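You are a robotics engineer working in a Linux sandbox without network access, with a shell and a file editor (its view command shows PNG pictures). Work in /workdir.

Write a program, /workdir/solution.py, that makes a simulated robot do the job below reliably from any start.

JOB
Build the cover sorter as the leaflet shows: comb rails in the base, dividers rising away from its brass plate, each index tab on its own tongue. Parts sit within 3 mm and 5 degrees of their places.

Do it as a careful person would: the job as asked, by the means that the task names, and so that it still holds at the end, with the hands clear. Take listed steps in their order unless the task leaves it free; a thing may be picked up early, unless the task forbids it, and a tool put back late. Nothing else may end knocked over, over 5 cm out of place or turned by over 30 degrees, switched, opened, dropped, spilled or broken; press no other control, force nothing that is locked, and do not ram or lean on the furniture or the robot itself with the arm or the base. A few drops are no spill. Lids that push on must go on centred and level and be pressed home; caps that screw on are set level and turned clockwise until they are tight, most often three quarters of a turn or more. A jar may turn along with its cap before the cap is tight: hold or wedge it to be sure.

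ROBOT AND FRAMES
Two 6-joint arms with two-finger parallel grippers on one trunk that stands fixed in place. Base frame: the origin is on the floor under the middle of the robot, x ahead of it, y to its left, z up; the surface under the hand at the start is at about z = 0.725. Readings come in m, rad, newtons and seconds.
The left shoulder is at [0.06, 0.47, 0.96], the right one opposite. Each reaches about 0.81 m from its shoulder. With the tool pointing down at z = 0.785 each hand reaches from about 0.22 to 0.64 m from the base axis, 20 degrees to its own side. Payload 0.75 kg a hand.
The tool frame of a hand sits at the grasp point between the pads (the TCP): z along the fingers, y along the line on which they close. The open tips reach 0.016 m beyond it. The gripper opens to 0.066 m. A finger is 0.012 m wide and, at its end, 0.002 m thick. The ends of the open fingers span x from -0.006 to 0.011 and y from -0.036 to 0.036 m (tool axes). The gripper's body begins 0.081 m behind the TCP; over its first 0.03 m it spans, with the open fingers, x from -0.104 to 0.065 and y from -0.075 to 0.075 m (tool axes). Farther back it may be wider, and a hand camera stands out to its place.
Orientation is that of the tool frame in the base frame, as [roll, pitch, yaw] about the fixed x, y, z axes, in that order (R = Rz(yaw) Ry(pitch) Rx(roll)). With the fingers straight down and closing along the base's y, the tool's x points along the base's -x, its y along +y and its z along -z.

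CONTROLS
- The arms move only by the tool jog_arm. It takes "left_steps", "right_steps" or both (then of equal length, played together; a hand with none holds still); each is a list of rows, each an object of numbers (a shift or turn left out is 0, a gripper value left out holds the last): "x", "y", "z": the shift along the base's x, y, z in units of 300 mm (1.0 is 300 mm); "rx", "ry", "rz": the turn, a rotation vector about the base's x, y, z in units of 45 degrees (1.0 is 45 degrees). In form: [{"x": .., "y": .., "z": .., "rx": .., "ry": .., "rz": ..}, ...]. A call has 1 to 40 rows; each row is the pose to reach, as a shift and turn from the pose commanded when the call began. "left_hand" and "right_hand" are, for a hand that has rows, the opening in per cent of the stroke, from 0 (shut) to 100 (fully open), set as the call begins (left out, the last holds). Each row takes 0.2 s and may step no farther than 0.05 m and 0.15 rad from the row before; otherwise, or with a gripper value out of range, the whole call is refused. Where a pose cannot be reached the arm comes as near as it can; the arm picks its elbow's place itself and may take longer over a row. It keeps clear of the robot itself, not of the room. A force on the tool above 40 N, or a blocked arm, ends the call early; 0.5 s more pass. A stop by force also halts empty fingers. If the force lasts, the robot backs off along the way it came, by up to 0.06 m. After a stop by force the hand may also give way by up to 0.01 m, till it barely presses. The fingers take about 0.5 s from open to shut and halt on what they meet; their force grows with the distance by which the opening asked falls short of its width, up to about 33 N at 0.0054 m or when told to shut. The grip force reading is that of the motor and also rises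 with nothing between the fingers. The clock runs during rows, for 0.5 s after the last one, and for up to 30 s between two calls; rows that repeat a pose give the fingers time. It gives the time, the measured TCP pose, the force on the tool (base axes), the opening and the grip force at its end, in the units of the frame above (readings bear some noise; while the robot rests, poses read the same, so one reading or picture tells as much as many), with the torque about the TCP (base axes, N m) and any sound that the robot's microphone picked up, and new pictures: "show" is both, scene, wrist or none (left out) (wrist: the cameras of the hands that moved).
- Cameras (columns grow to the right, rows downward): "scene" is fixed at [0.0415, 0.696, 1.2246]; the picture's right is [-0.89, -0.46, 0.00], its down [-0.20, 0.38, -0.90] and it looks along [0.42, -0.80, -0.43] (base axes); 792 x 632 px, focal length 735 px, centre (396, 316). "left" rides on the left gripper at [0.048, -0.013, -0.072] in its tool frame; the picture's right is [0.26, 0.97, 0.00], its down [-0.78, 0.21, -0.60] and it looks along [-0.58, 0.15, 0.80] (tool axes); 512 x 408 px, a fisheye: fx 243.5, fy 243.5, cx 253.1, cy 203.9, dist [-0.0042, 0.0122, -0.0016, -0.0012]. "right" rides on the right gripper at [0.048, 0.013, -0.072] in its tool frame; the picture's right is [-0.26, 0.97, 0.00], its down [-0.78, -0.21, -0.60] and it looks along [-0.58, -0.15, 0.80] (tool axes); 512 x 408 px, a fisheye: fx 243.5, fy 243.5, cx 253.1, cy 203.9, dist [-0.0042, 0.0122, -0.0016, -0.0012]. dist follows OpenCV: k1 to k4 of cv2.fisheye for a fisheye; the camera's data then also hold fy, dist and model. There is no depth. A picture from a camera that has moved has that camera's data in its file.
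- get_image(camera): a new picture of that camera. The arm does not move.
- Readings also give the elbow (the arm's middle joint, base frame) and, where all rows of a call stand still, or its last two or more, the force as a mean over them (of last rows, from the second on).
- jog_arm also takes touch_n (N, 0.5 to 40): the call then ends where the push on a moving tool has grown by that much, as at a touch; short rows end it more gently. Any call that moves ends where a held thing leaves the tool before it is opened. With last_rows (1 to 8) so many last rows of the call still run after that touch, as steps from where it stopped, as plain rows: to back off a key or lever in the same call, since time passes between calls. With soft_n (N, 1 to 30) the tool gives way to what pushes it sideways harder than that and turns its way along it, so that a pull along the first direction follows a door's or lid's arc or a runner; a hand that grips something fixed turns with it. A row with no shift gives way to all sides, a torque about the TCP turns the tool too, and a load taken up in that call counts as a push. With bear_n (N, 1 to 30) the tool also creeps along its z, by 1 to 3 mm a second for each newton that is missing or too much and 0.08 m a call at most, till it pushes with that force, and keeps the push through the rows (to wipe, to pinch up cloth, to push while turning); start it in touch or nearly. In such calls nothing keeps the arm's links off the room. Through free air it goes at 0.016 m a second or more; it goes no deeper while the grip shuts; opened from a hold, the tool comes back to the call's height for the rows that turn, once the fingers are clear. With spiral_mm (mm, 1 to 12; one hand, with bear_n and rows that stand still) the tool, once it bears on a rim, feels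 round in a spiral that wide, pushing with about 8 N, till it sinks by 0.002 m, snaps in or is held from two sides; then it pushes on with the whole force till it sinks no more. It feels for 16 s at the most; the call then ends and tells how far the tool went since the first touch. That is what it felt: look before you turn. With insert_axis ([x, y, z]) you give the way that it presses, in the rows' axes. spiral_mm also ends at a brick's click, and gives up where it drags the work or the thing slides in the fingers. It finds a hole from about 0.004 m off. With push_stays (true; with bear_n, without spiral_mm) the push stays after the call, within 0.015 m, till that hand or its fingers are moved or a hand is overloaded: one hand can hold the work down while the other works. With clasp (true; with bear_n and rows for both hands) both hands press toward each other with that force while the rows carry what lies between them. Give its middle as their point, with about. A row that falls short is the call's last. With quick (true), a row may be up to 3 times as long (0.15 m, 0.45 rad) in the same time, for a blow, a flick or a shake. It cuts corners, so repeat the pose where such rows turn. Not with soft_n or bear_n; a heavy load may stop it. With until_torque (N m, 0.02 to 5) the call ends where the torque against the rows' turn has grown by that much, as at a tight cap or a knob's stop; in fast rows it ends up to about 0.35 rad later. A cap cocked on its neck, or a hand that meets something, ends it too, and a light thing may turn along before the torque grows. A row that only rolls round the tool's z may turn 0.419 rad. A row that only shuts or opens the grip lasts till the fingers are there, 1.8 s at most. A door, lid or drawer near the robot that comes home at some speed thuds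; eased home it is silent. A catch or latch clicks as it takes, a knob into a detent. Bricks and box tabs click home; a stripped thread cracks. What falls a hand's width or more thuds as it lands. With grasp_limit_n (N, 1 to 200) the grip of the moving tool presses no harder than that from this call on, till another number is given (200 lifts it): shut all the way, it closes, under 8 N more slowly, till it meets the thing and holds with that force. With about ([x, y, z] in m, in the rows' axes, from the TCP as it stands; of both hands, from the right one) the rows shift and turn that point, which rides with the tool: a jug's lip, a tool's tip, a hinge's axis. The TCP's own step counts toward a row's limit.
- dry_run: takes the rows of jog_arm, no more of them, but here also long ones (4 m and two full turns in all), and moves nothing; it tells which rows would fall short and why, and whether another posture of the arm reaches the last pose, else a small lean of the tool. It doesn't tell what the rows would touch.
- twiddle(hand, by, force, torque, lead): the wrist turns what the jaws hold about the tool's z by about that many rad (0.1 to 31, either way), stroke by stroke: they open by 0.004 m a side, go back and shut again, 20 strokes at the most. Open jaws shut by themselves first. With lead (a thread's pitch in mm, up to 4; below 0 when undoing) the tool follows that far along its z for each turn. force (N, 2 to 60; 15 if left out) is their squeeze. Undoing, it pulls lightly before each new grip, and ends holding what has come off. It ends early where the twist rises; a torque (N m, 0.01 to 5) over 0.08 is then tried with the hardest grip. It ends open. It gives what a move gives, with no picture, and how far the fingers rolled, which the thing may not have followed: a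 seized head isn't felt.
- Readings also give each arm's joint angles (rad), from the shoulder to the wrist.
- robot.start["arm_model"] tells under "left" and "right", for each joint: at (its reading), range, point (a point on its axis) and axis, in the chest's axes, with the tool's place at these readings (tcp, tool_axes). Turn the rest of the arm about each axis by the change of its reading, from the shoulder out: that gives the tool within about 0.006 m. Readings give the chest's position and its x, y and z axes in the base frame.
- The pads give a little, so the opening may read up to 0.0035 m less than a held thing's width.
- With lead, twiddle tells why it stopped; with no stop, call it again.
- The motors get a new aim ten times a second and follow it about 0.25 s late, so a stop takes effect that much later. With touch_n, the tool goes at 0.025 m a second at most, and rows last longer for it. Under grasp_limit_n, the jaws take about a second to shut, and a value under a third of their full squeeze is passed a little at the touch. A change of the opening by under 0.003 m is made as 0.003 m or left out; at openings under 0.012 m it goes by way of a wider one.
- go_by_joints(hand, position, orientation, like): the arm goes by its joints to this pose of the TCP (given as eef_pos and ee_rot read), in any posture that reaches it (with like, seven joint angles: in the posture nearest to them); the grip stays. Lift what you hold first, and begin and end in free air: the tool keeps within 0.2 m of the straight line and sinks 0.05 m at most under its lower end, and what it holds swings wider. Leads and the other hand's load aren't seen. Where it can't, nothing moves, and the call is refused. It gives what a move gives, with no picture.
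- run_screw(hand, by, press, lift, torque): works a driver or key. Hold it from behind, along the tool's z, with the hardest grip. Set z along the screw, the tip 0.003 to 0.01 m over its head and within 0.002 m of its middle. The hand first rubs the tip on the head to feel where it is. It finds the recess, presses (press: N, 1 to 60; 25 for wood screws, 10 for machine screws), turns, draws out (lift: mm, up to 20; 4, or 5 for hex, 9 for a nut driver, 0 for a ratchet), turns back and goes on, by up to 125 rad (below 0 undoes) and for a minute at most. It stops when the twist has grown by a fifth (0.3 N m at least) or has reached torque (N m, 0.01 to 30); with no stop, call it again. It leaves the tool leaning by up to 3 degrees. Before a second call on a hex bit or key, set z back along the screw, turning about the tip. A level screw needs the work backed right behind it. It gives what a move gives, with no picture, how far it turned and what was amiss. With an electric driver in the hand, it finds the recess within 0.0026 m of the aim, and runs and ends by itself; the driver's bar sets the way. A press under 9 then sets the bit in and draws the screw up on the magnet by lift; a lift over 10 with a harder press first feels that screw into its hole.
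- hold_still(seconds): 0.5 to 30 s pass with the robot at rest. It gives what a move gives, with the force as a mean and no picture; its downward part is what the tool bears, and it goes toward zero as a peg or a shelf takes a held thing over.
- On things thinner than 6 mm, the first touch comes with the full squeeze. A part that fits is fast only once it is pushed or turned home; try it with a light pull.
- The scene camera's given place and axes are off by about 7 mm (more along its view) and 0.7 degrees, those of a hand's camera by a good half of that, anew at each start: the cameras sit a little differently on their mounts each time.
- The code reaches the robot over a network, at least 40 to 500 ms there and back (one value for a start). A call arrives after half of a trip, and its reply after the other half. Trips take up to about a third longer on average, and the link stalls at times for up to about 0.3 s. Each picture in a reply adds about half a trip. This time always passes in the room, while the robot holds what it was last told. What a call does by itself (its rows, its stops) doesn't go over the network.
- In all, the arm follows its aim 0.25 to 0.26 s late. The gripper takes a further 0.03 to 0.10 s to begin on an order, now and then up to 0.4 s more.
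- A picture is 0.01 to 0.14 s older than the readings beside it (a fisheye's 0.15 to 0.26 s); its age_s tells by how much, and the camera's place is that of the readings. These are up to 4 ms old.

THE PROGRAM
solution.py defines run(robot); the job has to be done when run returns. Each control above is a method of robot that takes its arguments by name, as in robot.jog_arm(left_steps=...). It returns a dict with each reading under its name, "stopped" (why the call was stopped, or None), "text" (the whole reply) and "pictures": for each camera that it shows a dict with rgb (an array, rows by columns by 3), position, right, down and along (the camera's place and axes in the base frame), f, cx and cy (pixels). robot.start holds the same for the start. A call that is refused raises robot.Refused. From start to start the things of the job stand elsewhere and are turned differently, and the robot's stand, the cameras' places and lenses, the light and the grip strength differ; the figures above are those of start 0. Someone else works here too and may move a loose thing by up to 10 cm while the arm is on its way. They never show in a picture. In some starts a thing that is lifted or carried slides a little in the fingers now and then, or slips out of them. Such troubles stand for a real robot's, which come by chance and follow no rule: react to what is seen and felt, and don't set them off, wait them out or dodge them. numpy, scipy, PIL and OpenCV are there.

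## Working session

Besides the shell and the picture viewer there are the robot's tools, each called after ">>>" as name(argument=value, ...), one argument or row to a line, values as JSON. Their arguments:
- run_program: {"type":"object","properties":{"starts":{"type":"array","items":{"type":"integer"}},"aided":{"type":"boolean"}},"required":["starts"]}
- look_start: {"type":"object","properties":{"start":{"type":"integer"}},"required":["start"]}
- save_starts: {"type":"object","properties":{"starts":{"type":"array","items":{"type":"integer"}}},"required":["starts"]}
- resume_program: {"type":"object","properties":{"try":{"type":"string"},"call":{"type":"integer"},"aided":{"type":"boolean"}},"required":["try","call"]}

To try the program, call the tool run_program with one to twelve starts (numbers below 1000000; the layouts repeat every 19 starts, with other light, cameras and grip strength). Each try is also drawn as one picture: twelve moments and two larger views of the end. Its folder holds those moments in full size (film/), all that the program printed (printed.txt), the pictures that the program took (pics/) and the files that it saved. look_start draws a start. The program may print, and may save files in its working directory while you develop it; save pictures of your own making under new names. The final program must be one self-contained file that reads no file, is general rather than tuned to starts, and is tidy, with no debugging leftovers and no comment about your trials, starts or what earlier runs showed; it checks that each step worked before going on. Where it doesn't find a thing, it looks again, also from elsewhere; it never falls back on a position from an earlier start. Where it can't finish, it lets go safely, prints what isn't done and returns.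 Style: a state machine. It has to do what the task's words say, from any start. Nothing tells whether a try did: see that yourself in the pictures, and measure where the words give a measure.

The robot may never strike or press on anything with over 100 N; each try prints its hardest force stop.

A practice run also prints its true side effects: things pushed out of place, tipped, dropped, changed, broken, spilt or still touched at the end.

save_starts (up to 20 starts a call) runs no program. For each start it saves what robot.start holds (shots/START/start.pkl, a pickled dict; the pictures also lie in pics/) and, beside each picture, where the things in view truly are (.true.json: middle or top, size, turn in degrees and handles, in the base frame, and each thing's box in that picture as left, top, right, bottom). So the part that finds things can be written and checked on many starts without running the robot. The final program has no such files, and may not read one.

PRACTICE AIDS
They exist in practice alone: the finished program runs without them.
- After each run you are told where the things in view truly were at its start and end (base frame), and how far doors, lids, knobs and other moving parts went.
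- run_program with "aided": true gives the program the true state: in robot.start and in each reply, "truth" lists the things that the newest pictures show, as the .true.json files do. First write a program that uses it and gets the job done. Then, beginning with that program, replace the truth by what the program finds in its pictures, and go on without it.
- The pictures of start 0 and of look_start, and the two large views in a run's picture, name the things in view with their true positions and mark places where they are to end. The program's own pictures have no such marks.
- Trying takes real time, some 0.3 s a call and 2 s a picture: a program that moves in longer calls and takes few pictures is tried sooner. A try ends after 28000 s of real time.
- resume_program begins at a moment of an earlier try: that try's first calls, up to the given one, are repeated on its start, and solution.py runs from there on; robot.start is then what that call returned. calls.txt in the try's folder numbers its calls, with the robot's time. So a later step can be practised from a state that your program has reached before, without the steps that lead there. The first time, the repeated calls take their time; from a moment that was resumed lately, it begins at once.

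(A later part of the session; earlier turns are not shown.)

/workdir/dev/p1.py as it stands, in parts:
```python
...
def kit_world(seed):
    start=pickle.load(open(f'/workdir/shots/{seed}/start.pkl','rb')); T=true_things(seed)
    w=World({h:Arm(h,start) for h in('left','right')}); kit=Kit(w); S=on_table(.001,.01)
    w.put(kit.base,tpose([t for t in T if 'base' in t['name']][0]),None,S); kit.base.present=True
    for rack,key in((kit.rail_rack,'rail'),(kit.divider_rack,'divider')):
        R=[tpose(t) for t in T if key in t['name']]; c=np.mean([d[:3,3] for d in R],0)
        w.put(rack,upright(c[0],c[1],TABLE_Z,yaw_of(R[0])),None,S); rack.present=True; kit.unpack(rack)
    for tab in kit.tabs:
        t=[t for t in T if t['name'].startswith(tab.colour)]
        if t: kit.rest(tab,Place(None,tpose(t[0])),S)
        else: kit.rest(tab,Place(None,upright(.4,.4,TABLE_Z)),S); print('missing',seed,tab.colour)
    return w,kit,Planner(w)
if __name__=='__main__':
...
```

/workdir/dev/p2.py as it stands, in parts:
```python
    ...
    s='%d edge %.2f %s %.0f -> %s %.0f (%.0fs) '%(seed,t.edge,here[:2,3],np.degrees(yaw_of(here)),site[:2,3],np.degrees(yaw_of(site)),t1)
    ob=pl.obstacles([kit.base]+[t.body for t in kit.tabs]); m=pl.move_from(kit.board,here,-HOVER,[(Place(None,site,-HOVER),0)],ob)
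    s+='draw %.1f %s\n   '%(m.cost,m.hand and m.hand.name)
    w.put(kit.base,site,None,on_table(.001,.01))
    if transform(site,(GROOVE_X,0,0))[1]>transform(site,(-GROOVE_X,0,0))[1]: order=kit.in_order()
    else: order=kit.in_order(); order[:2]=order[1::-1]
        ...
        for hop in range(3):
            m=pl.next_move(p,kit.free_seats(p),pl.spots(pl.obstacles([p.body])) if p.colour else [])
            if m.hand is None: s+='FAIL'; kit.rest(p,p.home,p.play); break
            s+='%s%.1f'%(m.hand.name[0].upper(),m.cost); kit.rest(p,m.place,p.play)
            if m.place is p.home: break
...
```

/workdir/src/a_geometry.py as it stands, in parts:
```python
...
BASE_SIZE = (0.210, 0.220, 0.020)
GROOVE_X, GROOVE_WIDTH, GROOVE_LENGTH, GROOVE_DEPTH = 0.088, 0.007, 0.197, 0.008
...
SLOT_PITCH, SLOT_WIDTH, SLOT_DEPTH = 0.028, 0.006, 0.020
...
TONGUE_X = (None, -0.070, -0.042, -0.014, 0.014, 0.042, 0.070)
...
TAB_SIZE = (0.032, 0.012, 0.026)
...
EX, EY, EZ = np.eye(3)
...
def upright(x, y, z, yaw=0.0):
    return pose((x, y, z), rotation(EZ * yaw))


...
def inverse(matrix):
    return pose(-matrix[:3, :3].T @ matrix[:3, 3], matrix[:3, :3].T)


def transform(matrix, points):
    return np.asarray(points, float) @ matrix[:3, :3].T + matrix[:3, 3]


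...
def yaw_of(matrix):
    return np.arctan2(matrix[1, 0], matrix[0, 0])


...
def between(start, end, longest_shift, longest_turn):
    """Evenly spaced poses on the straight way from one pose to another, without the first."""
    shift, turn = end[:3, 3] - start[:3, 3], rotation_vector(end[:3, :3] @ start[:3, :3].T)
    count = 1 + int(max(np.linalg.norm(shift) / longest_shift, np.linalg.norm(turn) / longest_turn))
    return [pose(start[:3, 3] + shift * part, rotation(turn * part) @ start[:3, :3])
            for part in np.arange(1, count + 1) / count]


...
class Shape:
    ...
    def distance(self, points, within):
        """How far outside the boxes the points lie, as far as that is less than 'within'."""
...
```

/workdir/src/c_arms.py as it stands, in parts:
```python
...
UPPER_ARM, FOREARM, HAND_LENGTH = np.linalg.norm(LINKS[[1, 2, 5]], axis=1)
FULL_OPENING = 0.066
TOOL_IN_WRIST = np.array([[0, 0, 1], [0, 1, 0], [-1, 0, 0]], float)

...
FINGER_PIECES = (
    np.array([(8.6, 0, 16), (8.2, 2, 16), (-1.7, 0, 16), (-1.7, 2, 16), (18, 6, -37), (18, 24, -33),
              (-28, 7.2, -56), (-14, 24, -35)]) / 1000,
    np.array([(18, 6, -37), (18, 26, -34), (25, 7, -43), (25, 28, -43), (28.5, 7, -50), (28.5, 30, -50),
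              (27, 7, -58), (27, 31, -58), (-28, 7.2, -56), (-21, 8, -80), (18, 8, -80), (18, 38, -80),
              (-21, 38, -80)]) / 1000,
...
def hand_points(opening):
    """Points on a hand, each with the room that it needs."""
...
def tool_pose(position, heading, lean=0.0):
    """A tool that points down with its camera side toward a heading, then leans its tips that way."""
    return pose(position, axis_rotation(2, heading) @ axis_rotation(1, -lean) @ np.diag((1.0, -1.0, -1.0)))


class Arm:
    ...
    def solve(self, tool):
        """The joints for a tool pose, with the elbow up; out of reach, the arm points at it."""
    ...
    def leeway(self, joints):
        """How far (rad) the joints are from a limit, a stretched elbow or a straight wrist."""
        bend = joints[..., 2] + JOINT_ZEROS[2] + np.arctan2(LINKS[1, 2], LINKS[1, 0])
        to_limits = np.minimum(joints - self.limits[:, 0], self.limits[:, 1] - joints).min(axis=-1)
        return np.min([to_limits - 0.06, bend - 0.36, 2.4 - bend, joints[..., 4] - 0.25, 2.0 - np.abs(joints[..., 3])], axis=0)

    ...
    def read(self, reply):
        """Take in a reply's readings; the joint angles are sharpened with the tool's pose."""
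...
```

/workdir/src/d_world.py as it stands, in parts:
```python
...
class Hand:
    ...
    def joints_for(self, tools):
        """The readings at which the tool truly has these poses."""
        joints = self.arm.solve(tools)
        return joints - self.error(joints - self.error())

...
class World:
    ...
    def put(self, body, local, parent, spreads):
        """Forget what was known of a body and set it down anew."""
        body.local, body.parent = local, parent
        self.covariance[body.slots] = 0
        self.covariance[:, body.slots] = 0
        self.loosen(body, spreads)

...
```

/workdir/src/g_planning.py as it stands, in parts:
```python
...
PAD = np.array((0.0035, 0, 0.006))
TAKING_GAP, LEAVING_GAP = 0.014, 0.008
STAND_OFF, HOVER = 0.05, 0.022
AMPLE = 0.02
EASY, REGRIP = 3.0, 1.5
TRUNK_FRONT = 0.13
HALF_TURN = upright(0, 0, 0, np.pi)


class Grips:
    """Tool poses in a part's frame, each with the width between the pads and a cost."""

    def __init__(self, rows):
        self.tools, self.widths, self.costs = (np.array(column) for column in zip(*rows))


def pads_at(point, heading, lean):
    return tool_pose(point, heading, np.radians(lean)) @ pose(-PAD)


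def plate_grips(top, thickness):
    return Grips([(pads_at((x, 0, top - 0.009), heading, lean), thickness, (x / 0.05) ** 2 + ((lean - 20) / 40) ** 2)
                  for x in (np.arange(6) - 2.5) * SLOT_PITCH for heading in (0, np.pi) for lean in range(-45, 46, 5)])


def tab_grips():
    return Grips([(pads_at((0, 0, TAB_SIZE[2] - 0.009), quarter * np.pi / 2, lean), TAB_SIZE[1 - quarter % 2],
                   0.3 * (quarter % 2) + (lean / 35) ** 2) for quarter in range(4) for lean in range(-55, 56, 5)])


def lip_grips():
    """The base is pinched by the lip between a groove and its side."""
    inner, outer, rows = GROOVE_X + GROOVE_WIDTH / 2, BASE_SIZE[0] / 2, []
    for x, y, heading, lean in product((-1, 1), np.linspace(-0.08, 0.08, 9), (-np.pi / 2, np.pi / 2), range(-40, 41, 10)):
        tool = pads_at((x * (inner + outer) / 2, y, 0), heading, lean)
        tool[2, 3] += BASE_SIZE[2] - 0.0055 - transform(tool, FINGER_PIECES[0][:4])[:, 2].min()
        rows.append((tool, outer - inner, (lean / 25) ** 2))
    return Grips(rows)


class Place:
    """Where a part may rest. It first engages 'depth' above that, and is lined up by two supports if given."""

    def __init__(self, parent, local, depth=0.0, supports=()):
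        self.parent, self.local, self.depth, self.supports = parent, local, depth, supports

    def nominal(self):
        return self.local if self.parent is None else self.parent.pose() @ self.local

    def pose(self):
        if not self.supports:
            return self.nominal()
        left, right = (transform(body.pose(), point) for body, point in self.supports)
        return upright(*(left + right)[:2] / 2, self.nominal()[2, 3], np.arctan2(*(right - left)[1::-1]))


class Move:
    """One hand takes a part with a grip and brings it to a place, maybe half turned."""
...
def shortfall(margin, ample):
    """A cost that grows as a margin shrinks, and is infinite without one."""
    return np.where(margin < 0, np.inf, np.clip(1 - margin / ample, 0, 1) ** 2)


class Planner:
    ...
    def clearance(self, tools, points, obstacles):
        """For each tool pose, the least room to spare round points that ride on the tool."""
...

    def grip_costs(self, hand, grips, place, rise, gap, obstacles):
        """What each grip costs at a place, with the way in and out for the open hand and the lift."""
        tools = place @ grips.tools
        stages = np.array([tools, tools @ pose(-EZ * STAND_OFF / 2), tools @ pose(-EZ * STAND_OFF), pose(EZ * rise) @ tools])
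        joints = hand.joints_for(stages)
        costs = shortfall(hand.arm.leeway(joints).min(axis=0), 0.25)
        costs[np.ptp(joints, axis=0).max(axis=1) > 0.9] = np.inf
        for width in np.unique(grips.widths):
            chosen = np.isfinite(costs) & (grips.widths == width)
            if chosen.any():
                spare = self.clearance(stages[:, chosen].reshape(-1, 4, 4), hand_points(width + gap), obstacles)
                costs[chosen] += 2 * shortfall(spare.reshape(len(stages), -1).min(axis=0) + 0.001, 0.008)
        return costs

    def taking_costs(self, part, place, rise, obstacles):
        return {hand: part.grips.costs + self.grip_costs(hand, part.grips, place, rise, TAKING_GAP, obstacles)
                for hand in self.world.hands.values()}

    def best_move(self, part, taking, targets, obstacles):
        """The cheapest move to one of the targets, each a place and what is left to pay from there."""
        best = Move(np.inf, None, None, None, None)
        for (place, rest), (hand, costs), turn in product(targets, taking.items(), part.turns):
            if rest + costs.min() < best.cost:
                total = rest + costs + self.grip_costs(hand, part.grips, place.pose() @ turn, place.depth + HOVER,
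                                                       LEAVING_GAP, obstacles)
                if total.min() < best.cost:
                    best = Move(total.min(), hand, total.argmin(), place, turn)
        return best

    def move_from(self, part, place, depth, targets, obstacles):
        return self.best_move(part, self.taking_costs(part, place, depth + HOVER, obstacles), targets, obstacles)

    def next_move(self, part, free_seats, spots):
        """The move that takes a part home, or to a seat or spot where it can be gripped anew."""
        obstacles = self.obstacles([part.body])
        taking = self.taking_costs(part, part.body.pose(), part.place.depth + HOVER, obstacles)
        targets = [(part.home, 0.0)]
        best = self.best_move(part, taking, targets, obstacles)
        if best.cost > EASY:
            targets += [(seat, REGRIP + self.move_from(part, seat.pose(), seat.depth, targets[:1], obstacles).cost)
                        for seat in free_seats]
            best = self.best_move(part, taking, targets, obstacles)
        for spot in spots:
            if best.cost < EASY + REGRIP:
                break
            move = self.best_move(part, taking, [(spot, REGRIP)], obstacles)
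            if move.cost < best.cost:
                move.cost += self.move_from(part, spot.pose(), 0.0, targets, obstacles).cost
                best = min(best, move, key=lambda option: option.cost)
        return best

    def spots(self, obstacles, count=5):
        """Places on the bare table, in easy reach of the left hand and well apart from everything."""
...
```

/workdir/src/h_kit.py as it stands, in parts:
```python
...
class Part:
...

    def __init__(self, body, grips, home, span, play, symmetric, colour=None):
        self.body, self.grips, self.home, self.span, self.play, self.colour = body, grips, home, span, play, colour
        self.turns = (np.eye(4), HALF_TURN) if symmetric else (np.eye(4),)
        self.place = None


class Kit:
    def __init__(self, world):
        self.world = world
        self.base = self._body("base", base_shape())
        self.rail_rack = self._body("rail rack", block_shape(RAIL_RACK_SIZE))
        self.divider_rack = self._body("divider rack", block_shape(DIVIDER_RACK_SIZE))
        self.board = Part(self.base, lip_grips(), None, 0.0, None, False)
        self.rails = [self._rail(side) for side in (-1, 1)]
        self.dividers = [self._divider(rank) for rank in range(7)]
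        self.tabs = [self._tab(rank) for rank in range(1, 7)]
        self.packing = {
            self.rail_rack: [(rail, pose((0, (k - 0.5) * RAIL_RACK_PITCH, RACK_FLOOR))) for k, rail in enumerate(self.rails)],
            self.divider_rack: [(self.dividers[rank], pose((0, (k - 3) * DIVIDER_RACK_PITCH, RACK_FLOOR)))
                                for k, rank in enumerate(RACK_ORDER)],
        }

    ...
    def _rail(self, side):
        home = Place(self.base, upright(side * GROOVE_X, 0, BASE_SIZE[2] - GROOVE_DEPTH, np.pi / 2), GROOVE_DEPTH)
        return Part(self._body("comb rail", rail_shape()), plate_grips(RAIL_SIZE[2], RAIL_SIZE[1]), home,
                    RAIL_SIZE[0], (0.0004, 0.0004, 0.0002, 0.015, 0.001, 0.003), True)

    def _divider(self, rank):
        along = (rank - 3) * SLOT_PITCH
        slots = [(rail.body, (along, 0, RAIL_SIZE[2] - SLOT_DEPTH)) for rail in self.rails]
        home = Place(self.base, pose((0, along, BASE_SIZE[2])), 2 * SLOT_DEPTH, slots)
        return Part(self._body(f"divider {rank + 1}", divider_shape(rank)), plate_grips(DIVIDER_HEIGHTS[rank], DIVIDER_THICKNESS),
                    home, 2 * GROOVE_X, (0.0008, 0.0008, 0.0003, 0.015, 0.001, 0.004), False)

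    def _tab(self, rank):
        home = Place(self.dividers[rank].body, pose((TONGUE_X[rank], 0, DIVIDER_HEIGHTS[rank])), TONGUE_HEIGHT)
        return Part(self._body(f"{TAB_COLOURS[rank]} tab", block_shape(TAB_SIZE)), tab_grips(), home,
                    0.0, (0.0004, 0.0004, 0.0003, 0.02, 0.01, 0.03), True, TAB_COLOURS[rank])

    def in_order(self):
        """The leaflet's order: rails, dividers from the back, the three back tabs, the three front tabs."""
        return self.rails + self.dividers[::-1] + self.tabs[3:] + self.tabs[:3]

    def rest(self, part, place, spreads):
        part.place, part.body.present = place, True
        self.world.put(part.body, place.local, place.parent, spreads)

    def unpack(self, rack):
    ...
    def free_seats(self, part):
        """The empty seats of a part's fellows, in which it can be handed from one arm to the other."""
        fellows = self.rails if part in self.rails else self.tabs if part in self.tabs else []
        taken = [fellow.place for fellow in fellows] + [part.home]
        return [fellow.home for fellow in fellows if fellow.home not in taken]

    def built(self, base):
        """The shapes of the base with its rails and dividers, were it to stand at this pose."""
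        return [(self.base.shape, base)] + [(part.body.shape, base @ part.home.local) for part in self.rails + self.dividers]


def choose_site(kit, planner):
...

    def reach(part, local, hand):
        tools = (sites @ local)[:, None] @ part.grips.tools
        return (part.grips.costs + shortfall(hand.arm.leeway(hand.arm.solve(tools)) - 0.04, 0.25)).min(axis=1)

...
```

```bash
cd /workdir; python - <<'E'
p='src/g_planning.py'; s=open(p).read()
s=s.replace('''    def __init__(self, parent, local, depth=0.0, supports=()):
        self.parent, self.local, self.depth, self.supports = parent, local, depth, supports
''','''    def __init__(self, parent, local, depth=0.0, supports=(), either_way=True):
        self.parent, self.local, self.depth, self.supports = parent, local, depth, supports
        self.turns = (np.eye(4), HALF_TURN) if either_way else (np.eye(4),)
''')
s=s.replace('''        for (place, rest), (hand, costs), turn in product(targets, taking.items(), part.turns):
            if rest + costs.min() < best.cost:
                total = rest + costs + self.grip_costs(hand, part.grips, place.pose() @ turn, place.depth + HOVER,
                                                       LEAVING_GAP, obstacles)
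                if total.min() < best.cost:
                    best = Move(total.min(), hand, total.argmin(), place, turn)
        return best
''','''        for (place, turn, rest), (hand, costs) in product(targets, taking.items()):
            if rest + costs.min() < best.cost:
                total = rest + costs + self.grip_costs(hand, part.grips, place.pose() @ turn, place.depth + HOVER,
                                                       LEAVING_GAP, obstacles)
                if total.min() < best.cost:
                    best = Move(total.min(), hand, total.argmin(), place, turn)
        return best
''')
s=s.replace('each a place and what is left to pay from there','each a place, a turn and what is left to pay from there')
s=s.replace('''        targets = [(part.home, 0.0)]
        best = self.best_move(part, taking, targets, obstacles)
        if best.cost > EASY:
            targets += [(seat, REGRIP + self.move_from(part, seat.pose(), seat.depth, targets[:1], obstacles).cost)
                        for seat in free_seats]
''','''        targets = part.home.targets(0.0)
        best = self.best_move(part, taking, targets, obstacles)
        if best.cost > EASY:
            targets += [(seat, turn, REGRIP + self.move_from(part, seat.pose() @ turn, seat.depth, targets, obstacles).cost)
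                        for seat in free_seats for turn in EITHER_WAY]
''')
s=s.replace("[(spot, REGRIP)]","spot.targets(REGRIP)")
s=s.replace("(np.eye(4), HALF_TURN) if either_way else (np.eye(4),)","EITHER_WAY if either_way else EITHER_WAY[:1]")
s=s.replace("HALF_TURN = upright(0, 0, 0, np.pi)","EITHER_WAY = (np.eye(4), upright(0, 0, 0, np.pi))")
s=s.replace('''    def nominal(self):''','''    def targets(self, rest):
        return [(self, turn, rest) for turn in self.turns]

    def nominal(self):''')
open(p,'w').write(s)

p='src/h_kit.py'; s=open(p).read()
s=s.replace("span, play, symmetric, colour=None","span, play, colour=None").replace("        self.turns = (np.eye(4), HALF_TURN) if symmetric else (np.eye(4),)\n","")
s=s.replace("0.0, None, False)","0.0, None)").replace("0.003), True)","0.003))").replace("0.004), False)","0.004))").replace("0.03), True, ","0.03), ")
s=s.replace("2 * SLOT_DEPTH, slots)","2 * SLOT_DEPTH, slots, either_way=TONGUE_X[rank] is None)")
s=s.replace('''    def rest(self, part, place, spreads):
        part.place, part.body.present = place, True
        self.world.put(part.body, place.local, place.parent, spreads)
''','''    def rest(self, part, place, spreads, turn=EITHER_WAY[0]):
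        """A part stands in a place; only a divider that waits there may be told from its half turn."""
        part.place, part.body.present = place, True
        self.world.put(part.body, place.local @ turn if part in self.dividers[1:] else place.local, place.parent, spreads)
''')
s=s.replace("fellows = self.rails if part in self.rails else self.tabs if part in self.tabs else []","fellows = next(group for group in (self.rails, self.dividers, self.tabs) if part in group)")
a=s.index('    def reach(part, local, hand):')
s=s[:a]+'''    def reach(hand, part, places):
        joints = hand.arm.solve(places[:, None] @ part.grips.tools)
        return shortfall(hand.arm.leeway(joints) - 0.04, 0.25)

    def easiest(hand, part, local, extra=0.0):
        return (part.grips.costs + extra + reach(hand, part, sites @ local)).min(axis=1)

    left, right = planner.world.hands["left"], planner.world.hands["right"]
    costs = shortfall(room, AMPLE)
    for part in kit.dividers[1:]:
        costs += 0.5 * np.minimum(8, easiest(right, part, part.home.local, reach(right, part, part.body.pose()[None])))
    tab_homes = [kit.dividers[rank].home.local @ kit.tabs[rank - 1].home.local for rank in (1, 6)]
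    for part, homes in ((kit.rails[0], [rail.home.local for rail in kit.rails]), (kit.tabs[0], tab_homes)):
        by_left, by_right = ([easiest(hand, part, home) for home in homes] for hand in (left, right))
        handed_over = REGRIP + np.min(by_left, axis=0) + np.sum(by_right, axis=0)
        costs += np.minimum(50, np.min(by_left, axis=0) + np.minimum(np.max(by_left, axis=0), handed_over))
    slide = np.linalg.norm(sites[:, :2, 3] - here[:2, 3], axis=1) + 0.2 * np.linalg.norm(sites[:, :2, 0] - here[:2, 0], axis=1)
    return sites[np.argmin(costs + 3 * slide + 0.6 * (slide > 0.001))]


def tab_in_the_way(kit, planner, tab, site):
    """Whether a tab stands where the base will slide, or would be hard to take beside the built sorter."""
    here, place = kit.base.pose(), tab.body.pose()
    corners = transform(place, tab.body.shape.points)
    if any(kit.base.shape.distance(transform(inverse(step), corners), 0.02).min() < 0.015
           for step in between(here, site, 0.01, 0.05)) and not np.allclose(here, site):
        return True
    now = planner.obstacles([tab.body])
    later = planner.obstacles([tab.body, kit.base]) + kit.built(site)
    before, after = (min(costs.min() for costs in planner.taking_costs(tab, place, HOVER, obstacles).values())
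                     for obstacles in (now, later))
    return after > before + 0.5


def move_aside(kit, planner, tab, site):
    """The move that takes a tab to a spot clear of the base's way and of the built sorter."""
    now = planner.obstacles([tab.body])
    way = [(kit.base.shape, step) for step in between(kit.base.pose(), site, 0.03, 0.1)]
    targets = [target for spot in planner.spots(now + way + kit.built(site), 3) for target in spot.targets(0.0)]
    return planner.move_from(tab, tab.body.pose(), 0.0, targets, now)
'''
open(p,'w').write(s)

p='dev/p2.py'; s=open(p).read()
s=s.replace("    ob=pl.obstacles([kit.base]+[t.body for t in kit.tabs]); m=pl.move_from(kit.board,here,-HOVER,[(Place(None,site,-HOVER),0)],ob)",
"""    for tab in kit.tabs:
        if tab_in_the_way(kit,pl,tab,site):
            m=move_aside(kit,pl,tab,site); s+='%s %.1f '%(tab.colour,m.cost)
            if m.hand: kit.rest(tab,m.place,tab.play)
    ob=pl.obstacles([kit.base]); m=pl.move_from(kit.board,here,-HOVER,Place(None,site,-HOVER,either_way=False).targets(0),ob)""")
s=s.replace("kit.rest(p,m.place,p.play)","kit.rest(p,m.place,p.play,m.turn)").replace("    if transform(site,(GROOVE_X,0,0))[1]>","    if transform(site,(GROOVE_X,0,0))[1]<")
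s=s.replace("(GROOVE_X,0,0))[1]<transform(site,(-GROOVE_X,0,0))[1]: order=kit.in_order()","(GROOVE_X,0,0))[1]>transform(site,(-GROOVE_X,0,0))[1]: order=kit.in_order()")
open(p,'w').write(s)
E
export OMP_NUM_THREADS=1; python dev/p2.py a 0 1 2 3 4 5 6 7 8 9 & python dev/p2.py b 10 11 12 13 14 15 16 17 18 > /tmp/o2; wait; cat /tmp/o2
```

```text
0 edge 0.24 [ 0.415 -0.059] -89 -> [0.37  0.013] -100 (0s) purple 1.7 draw 0.9 left
   L0.2 L0.1 R0.1 R1.0 R1.0 R1.4 R0.8 R0.8 R0.8 L0.2 L1.6 L2.3 L0.0 L0.4 L0.4  10s
1 edge 0.19 [ 0.375 -0.044] -65 -> [ 0.375 -0.044] -65 (0s) draw 0.0 left
   L1.7s>R0.1 L0.1 R0.2 R1.0 R0.8 R0.8 R0.8 R0.8 R0.8 L0.9 L1.3 L1.8 L0.0 L0.0 L0.6  12s
2 edge 0.24 [0.453 0.043] -92 -> [0.363 0.067] -92 (0s) blue 0.1 draw 0.0 left
   L0.1 L0.1 R0.2 R1.6 R1.9 R1.5 R0.9 R0.8 R0.8 L0.0 L0.1 L0.6 L1.0 L0.0 L0.4  12s
3 edge 0.29 [0.476 0.064] 85 -> [0.416 0.052] 85 (0s) draw 0.0 left
   L0.1 L0.1 R0.1 R2.4s>L0.8 R1.1 R2.4 R1.7 R4.2 R2.4 L0.7 L0.0 L0.0 L0.8 L0.2 L0.4  18s
4 edge 0.24 [ 0.464 -0.046] -97 -> [ 0.389 -0.046] -108 (0s) draw 0.0 right
   L1.0 L0.1 R0.1 R0.8 R0.8 R0.9 R0.9 R0.9 R0.8 L1.3 L3.0s>R0.0 L1.6s>R0.0 L0.1 L0.0 L0.6  17s
5 edge 0.29 [ 0.527 -0.008] -76 -> [0.407 0.028] -87 (0s) red 0.1 draw 0.0 left
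   L0.9 L0.1 R0.3 R1.9 R1.9 R1.5 R0.8 R0.8 R0.8 L0.6 L0.9 L3.1s>R0.4 L0.0 L0.0 L0.4  14s
6 edge 0.24 [ 0.402 -0.04 ] -90 -> [ 0.402 -0.04 ] -90 (0s) draw 0.0 left
   L1.9s>R0.3 L0.1 R0.1 R0.8 R0.8 R0.9 R0.8 R0.8 R0.8 L0.7 L1.6s>R0.0 L1.6s>R0.0 L0.0 L0.0 L0.4  20s
7 edge 0.24 [ 0.481 -0.005] -84 -> [0.361 0.031] -90 (1s) green 0.1 draw 0.0 left
   L0.2 L0.1 R0.1 R1.1 R1.1 R1.5 R0.8 R0.8 R0.8 L0.0 L0.4 L1.1 L0.0 L0.1 L0.7  11s
8 edge 0.19 [0.427 0.004] -91 -> [0.322 0.076] -91 (0s) purple 0.1 draw 0.0 left
   L0.1 L0.1 R0.1 R1.3 R1.3 R1.5 R0.8 R0.8 R0.9 L0.1 L0.0 L0.2 L0.0 L0.3 L0.4  12s
9 edge 0.24 [0.483 0.033] -103 -> [0.363 0.081] -97 (0s) yellow 0.1 draw 0.0 left
   L0.1 L0.1 R0.1 R1.8 R1.9 R1.6 R1.1 R1.0 R1.1 L1.8 L0.2 L0.5 L0.0 L0.0 L0.4  11s
10 edge 0.19 [ 0.422 -0.071] -3 -> [ 0.302 -0.071] -3 (0s) draw 0.2 right
   L0.1 L0.1 R0.1 R0.8 R0.8 R0.8 R0.8 R0.8 R0.8 L0.6 L0.1 L0.1 L1.5 L0.6 L0.6  11s
11 edge 0.24 [ 0.505 -0.04 ] 170 -> [ 0.355 -0.016] 176 (0s) draw 0.0 right
   L0.2 L0.1 R0.1 R0.8 R0.8 R0.8 R0.8 R1.0 R1.8 L0.2 L0.5 L0.7 L0.1 L0.4 L0.4  9s
12 edge 0.24 [0.419 0.008] -108 -> [0.374 0.08 ] -102 (0s) purple 0.1 draw 0.0 left
   L0.1 L0.1 R0.1 R1.6 R1.9 R1.7 R1.2 R1.4 R1.5 L0.0 L0.9 L0.8 L0.0 L0.1 L0.4  12s
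13 edge 0.24 [ 0.458 -0.057] -88 -> [0.368 0.003] -99 (0s) purple 0.1 draw 0.0 left
   L0.3 L0.1 R0.1 R0.8 R1.0 R1.3 R0.8 R0.9 R0.8 L0.2 L0.9 L2.3 L1.6 L0.8 L0.4  11s
14 edge 0.24 [ 0.381 -0.093] -86 -> [ 0.381 -0.093] -86 (0s) draw 0.0 left
   L1.7s>R0.1 L0.1 R0.1 R0.8 R0.8 R0.8 R0.8 R1.0 R0.8 L1.3 L1.5s>R0.0 L1.5s>R0.0 L0.1 L0.2 L0.7  21s
15 edge 0.24 [ 0.494 -0.064] -88 -> [ 0.419 -0.076] -88 (0s) draw 0.1 left
   L1.7s>R0.1 L0.1 R0.1 R0.8 R0.8 R0.8 R0.8 R0.8 R0.8 L1.5s>R0.0 L1.5s>R0.0 L1.6s>R0.0 L0.0 L0.3 L1.1  25s
16 edge 0.24 [ 0.374 -0.041] -174 -> [ 0.374 -0.041] -174 (0s) yellow inf draw 0.0 left
   L0.1 L0.2 R0.1 R0.8 R0.8 R0.8 R0.8 R0.8 R1.0 L0.9 L1.2 L1.2 L0.2 L0.3 FAIL  8s
17 edge 0.24 [ 0.5  -0.06] -2 -> [ 0.35  -0.012] -2 (1s) red 0.1 draw 0.0 right
   L0.1 L0.1 R0.3 R1.1 R0.8 R0.8 R0.8 R0.8 R0.8 L0.3 L0.0 L0.0 L0.1 L0.8 L0.4  12s
18 edge 0.29 [ 0.466 -0.052] -89 -> [ 0.421 -0.004] -100 (0s) purple 0.1 draw 0.0 left
   L0.8 L0.1 R0.1 R1.1 R1.1 R1.5 R0.8 R0.8 R0.8 L2.0 L1.9 L1.7s>R0.2 L0.0 L0.0 FAIL  13s
```

```bash
cd /workdir; cat > dev/p3.py <<'E'
__name__='x'
exec(open('/workdir/dev/p1.py').read())
for seed,k,h in((18,2,'left'),(16,2,'right'),(9,3,'left')):
    w,kit,pl=kit_world(seed); tab=kit.tabs[k]; H=w.hands[h]; M=tab.body.pose(); print(seed,M[:3,3],np.degrees(yaw_of(M)))
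    tools=M@tab.grips.tools; q=H.joints_for(tools); lw=H.arm.leeway(q); ob=pl.obstacles([tab.body])
    c=pl.grip_costs(H,tab.grips,M,HOVER,TAKING_GAP,ob)
    for i in np.flatnonzero(lw>-.1):
        if i%2==0: print(i//23,(i%23)*5-55,q[i].round(2),'%.2f'%lw[i],pl.clearance(tools[i:i+1],hand_points(tab.grips.widths[i]+.014),ob).round(4),c[i].round(2))
E
OMP_NUM_THREADS=1 python dev/p3.py
```

```text
18 [0.713 0.274 0.725] 119.99999999999999
0 -55 [-0.09  1.25  0.78 -1.15  0.83  1.67] -0.09 [-0.0022] inf
2 45 [-0.12  1.26  0.69 -0.84  0.86 -1.75] -0.10 [-0.0059] inf
2 55 [-0.08  1.26  0.79 -1.16  0.82 -1.45] -0.10 [-0.0298] inf
16 [ 0.536 -0.087  0.725] 29.999999999999996
0 5 [ 0.68  1.17  0.66 -0.01  1.23 -2.98] -0.01 [0.0056] inf
0 15 [ 0.69  1.    1.02 -0.06  0.86 -2.94] 0.05 [0.005] 0.76
0 25 [ 0.7   0.91  1.25 -0.15  0.55 -2.85] 0.14 [0.0047] 0.39
0 35 [ 0.72  0.87  1.43 -0.43  0.26 -2.57] 0.01 [-0.0045] inf
0 45 [ 0.73  0.86  1.56 -1.91  0.15 -1.08] -0.10 [-0.0152] inf
2 -35 [ 0.71  0.87  1.4  -0.39  0.29  0.53] 0.04 [0.0049] 0.89
2 -25 [ 0.7   0.93  1.21 -0.14  0.57  0.28] 0.23 [0.0048] 0.16
2 -15 [ 0.69  1.03  0.96 -0.06  0.89  0.2 ] 0.13 [0.005] 0.34
2 -5 [ 0.68  1.22  0.54 -0.01  1.29  0.16] -0.06 [0.0056] inf
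9 [0.724 0.429 0.725] 29.000000000000004
0 25 [-0.14  1.22  0.62  0.32  0.97  2.36] -0.06 [0.0047] inf
0 35 [-0.18  1.12  0.9   0.58  0.72  2.09] 0.04 [0.0048] 0.83
0 45 [-0.21  1.09  1.05  0.98  0.59  1.7 ] 0.08 [-0.0059] inf
0 55 [-0.24  1.1   1.14  1.44  0.59  1.25] 0.06 [-0.0298] inf
2 -55 [-0.23  1.09  1.13  1.41  0.59 -1.86] 0.07 [-0.0022] inf
2 -45 [-0.2   1.09  1.03  0.95  0.6  -1.41] 0.07 [0.0053] 0.59
2 -35 [-0.17  1.13  0.85  0.56  0.74 -1.02] 0.03 [0.0049] 0.91
2 -25 [-0.14  1.25  0.54  0.3   1.01 -0.76] -0.09 [0.0048] inf
```

```bash
cd /workdir; python - <<'E'
p='src/c_arms.py'; s=open(p).read()
s=s.replace('''        to_limits = np.minimum(joints - self.limits[:, 0], self.limits[:, 1] - joints).min(axis=-1)
        return np.min([to_limits - 0.06,''','''        to_limits = np.minimum(joints - self.limits[:, 0], self.limits[:, 1] - joints) - LIMIT_MARGINS
        return np.min([to_limits.min(axis=-1),''')
s=s.replace("FULL_OPENING = 0.066\n","LIMIT_MARGINS = np.array([0.06, 0.015, 0.06, 0.06, 0.06, 0.06])\nFULL_OPENING = 0.066\n")
open(p,'w').write(s)

p='src/g_planning.py'; s=open(p).read()
a=s.index('class Grips:'); b=s.index('class Place:')
s=s[:a]+'''class Grips:
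    """Tool poses in a part's frame, each with the width between the pads and a cost.

    A skewed grip is taken with the tool turned about the upright; the part swivels as the jaws shut.
    """

    def __init__(self, rows):
        self.tools, self.widths, self.costs, skews = (np.array(column) for column in zip(*rows))
        self.takes = np.array([upright(0, 0, 0, skew) for skew in skews]) @ self.tools
        self.openings = self.widths + TAKING_GAP + 0.014 * (skews != 0)
        self.costs += (skews != 0) + (skews / 0.35) ** 2


def pads_at(point, heading, lean):
    return tool_pose(point, heading, np.radians(lean)) @ pose(-PAD)


def plate_grips(top, thickness):
    return Grips([(pads_at((x, 0, top - 0.009), heading, lean), thickness, (x / 0.05) ** 2 + ((lean - 20) / 40) ** 2, 0.0)
                  for x, heading, lean in product((np.arange(6) - 2.5) * SLOT_PITCH, (0, np.pi), range(-45, 46, 5))])


def tab_grips():
    """By its faces or by its ends."""
    point = (0, 0, TAB_SIZE[2] - 0.009)
    by_faces = [(pads_at(point, heading, lean), TAB_SIZE[1], (lean / 35) ** 2, skew)
                for heading, lean, skew in product((0, np.pi), range(-55, 56, 5), (0, -0.25, 0.25, -0.5, 0.5))
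                if not skew or abs(lean) >= 30]
    by_ends = [(pads_at(point, heading, lean), TAB_SIZE[0], 0.3 + (lean / 35) ** 2, 0.0)
               for heading, lean in product((-np.pi / 2, np.pi / 2), range(-55, 56, 5))]
    return Grips(by_faces + by_ends)


def lip_grips():
    """The base is pinched by the lip between a groove and its side."""
    inner, outer, rows = GROOVE_X + GROOVE_WIDTH / 2, BASE_SIZE[0] / 2, []
    for x, y, heading, lean in product((-1, 1), np.linspace(-0.08, 0.08, 9), (-np.pi / 2, np.pi / 2), range(-40, 41, 10)):
        tool = pads_at((x * (inner + outer) / 2, y, 0), heading, lean)
        tool[2, 3] += BASE_SIZE[2] - LIP_DEPTH - transform(tool, FINGER_PIECES[0][:4])[:, 2].min()
        rows.append((tool, outer - inner, (lean / 25) ** 2 + (y / 0.08) ** 2, 0.0))
    grips = Grips(rows)
    grips.openings = grips.widths + 0.0045
    return grips


'''+s[b:]
s=s.replace("AMPLE = 0.02\n","LIP_DEPTH = 0.0055\nAMPLE = 0.02\n")
a=s.index('    def grip_costs('); b=s.index('    def best_move(')
s=s[:a]+'''    def tool_costs(self, hand, tools, openings, rise, obstacles):
        """What each tool pose costs, with the open hand's way in and out and the lift."""
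        stages = np.array([tools, tools @ pose(-EZ * STAND_OFF / 2), tools @ pose(-EZ * STAND_OFF), pose(EZ * rise) @ tools])
        joints = hand.joints_for(stages)
        costs = shortfall(hand.arm.leeway(joints).min(axis=0), 0.25)
        costs[np.ptp(joints, axis=0).max(axis=1) > 0.9] = np.inf
        for opening in np.unique(openings):
            chosen = np.isfinite(costs) & (openings == opening)
            if chosen.any():
                spare = self.clearance(stages[:, chosen].reshape(-1, 4, 4), hand_points(opening), obstacles)
                costs[chosen] += 2 * shortfall(spare.reshape(len(stages), -1).min(axis=0) + 0.001, 0.008)
        return costs

    def taking_costs(self, part, place, rise, obstacles):
        grips = part.grips
        return {hand: grips.costs + self.tool_costs(hand, place @ grips.takes, grips.openings, rise, obstacles)
                for hand in self.world.hands.values()}

'''+s[b:]
s=s.replace('''                total = rest + costs + self.grip_costs(hand, part.grips, place.pose() @ turn, place.depth + HOVER,
                                                       LEAVING_GAP, obstacles)
''','''                total = rest + costs
                open_to = total < best.cost
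                total[open_to] += self.tool_costs(hand, place.pose() @ turn @ part.grips.tools[open_to],
                                                  part.grips.widths[open_to] + LEAVING_GAP, place.depth + HOVER, obstacles)
''')
s=s.replace('''    def next_move(self, part, free_seats, spots):
        """The move that takes a part home, or to a seat or spot where it can be gripped anew."""''','''    def next_move(self, part, places, free_seats, spots):
        """The move that takes a part to one of the places, or to a seat or spot where it can be gripped anew."""''')
s=s.replace("        targets = part.home.targets(0.0)\n","        targets = [target for place in places for target in place.targets(0.0)]\n")
open(p,'w').write(s)

p='src/h_kit.py'; s=open(p).read()
s=s.replace('''    if any(kit.base.shape.distance(transform(inverse(step), corners), 0.02).min() < 0.015
           for step in between(here, site, 0.01, 0.05)) and not np.allclose(here, site):
        return True
''','''    if any(kit.base.shape.distance(transform(inverse(step), corners), 0.02).min() < 0.015
           for step in between(here, site, 0.01, 0.05)):
        return True
''')
a=s.index("    targets = [target for spot in planner.spots(")
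s=s[:a]+'''    on_base = [Place(kit.base, upright(0, 0, BASE_SIZE[2], yaw)) for yaw in np.arange(4) * np.pi / 4]
    return planner.next_move(tab, planner.spots(now + way + kit.built(site), 2), on_base, [])
'''
open(p,'w').write(s)
p='dev/p2.py'; s=open(p).read()
s=s.replace("pl.next_move(p,","pl.next_move(p,[p.home],").replace("""        if tab_in_the_way(kit,pl,tab,site):
            m=""","""      for _ in range(2):
        if tab_in_the_way(kit,pl,tab,site):
            m=""")
open(p,'w').write(s)
E
export OMP_NUM_THREADS=1; python dev/p2.py a 0 3 & python dev/p2.py b 16 18 > /tmp/o2; wait; cat /tmp/o2
```

```text
0 edge 0.24 [ 0.415 -0.059] -89 -> [0.37  0.013] -100 (0s) purple 1.1 draw 0.7 right
   L0.1 L0.1 R0.1 R1.0 R1.0 R1.4 R0.8 R0.8 R0.8 L0.2 L1.4 L2.0 L0.0 L0.2 L0.4  11s
3 edge 0.29 [0.476 0.064] 85 -> [0.416 0.052] 85 (0s) draw 0.0 left
   L0.1 L0.1 R0.1 R2.4s>L0.8 R1.1 R2.4 R1.7 R4.2 R2.2 L0.5 L0.0 L0.0 L0.8 L0.2 L0.4  18s
16 edge 0.24 [ 0.374 -0.041] -174 -> [ 0.374 -0.041] -174 (0s) yellow 2.3 yellow 0.3 draw 0.0 right
   L0.1 L0.1 R0.1 R0.8 R0.8 R0.8 R0.8 R0.8 R0.9 L0.9 L1.0 L1.2 L0.2 L0.3 L0.7  15s
18 edge 0.29 [ 0.466 -0.052] -89 -> [ 0.421 -0.004] -100 (0s) purple 0.1 draw 0.2 left
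   L0.6 L0.1 R0.1 R1.1 R1.1 R1.5 R0.8 R0.8 R0.8 L1.7 L1.9 L1.7s>R0.2 L0.0 L0.0 L4.0  14s
```

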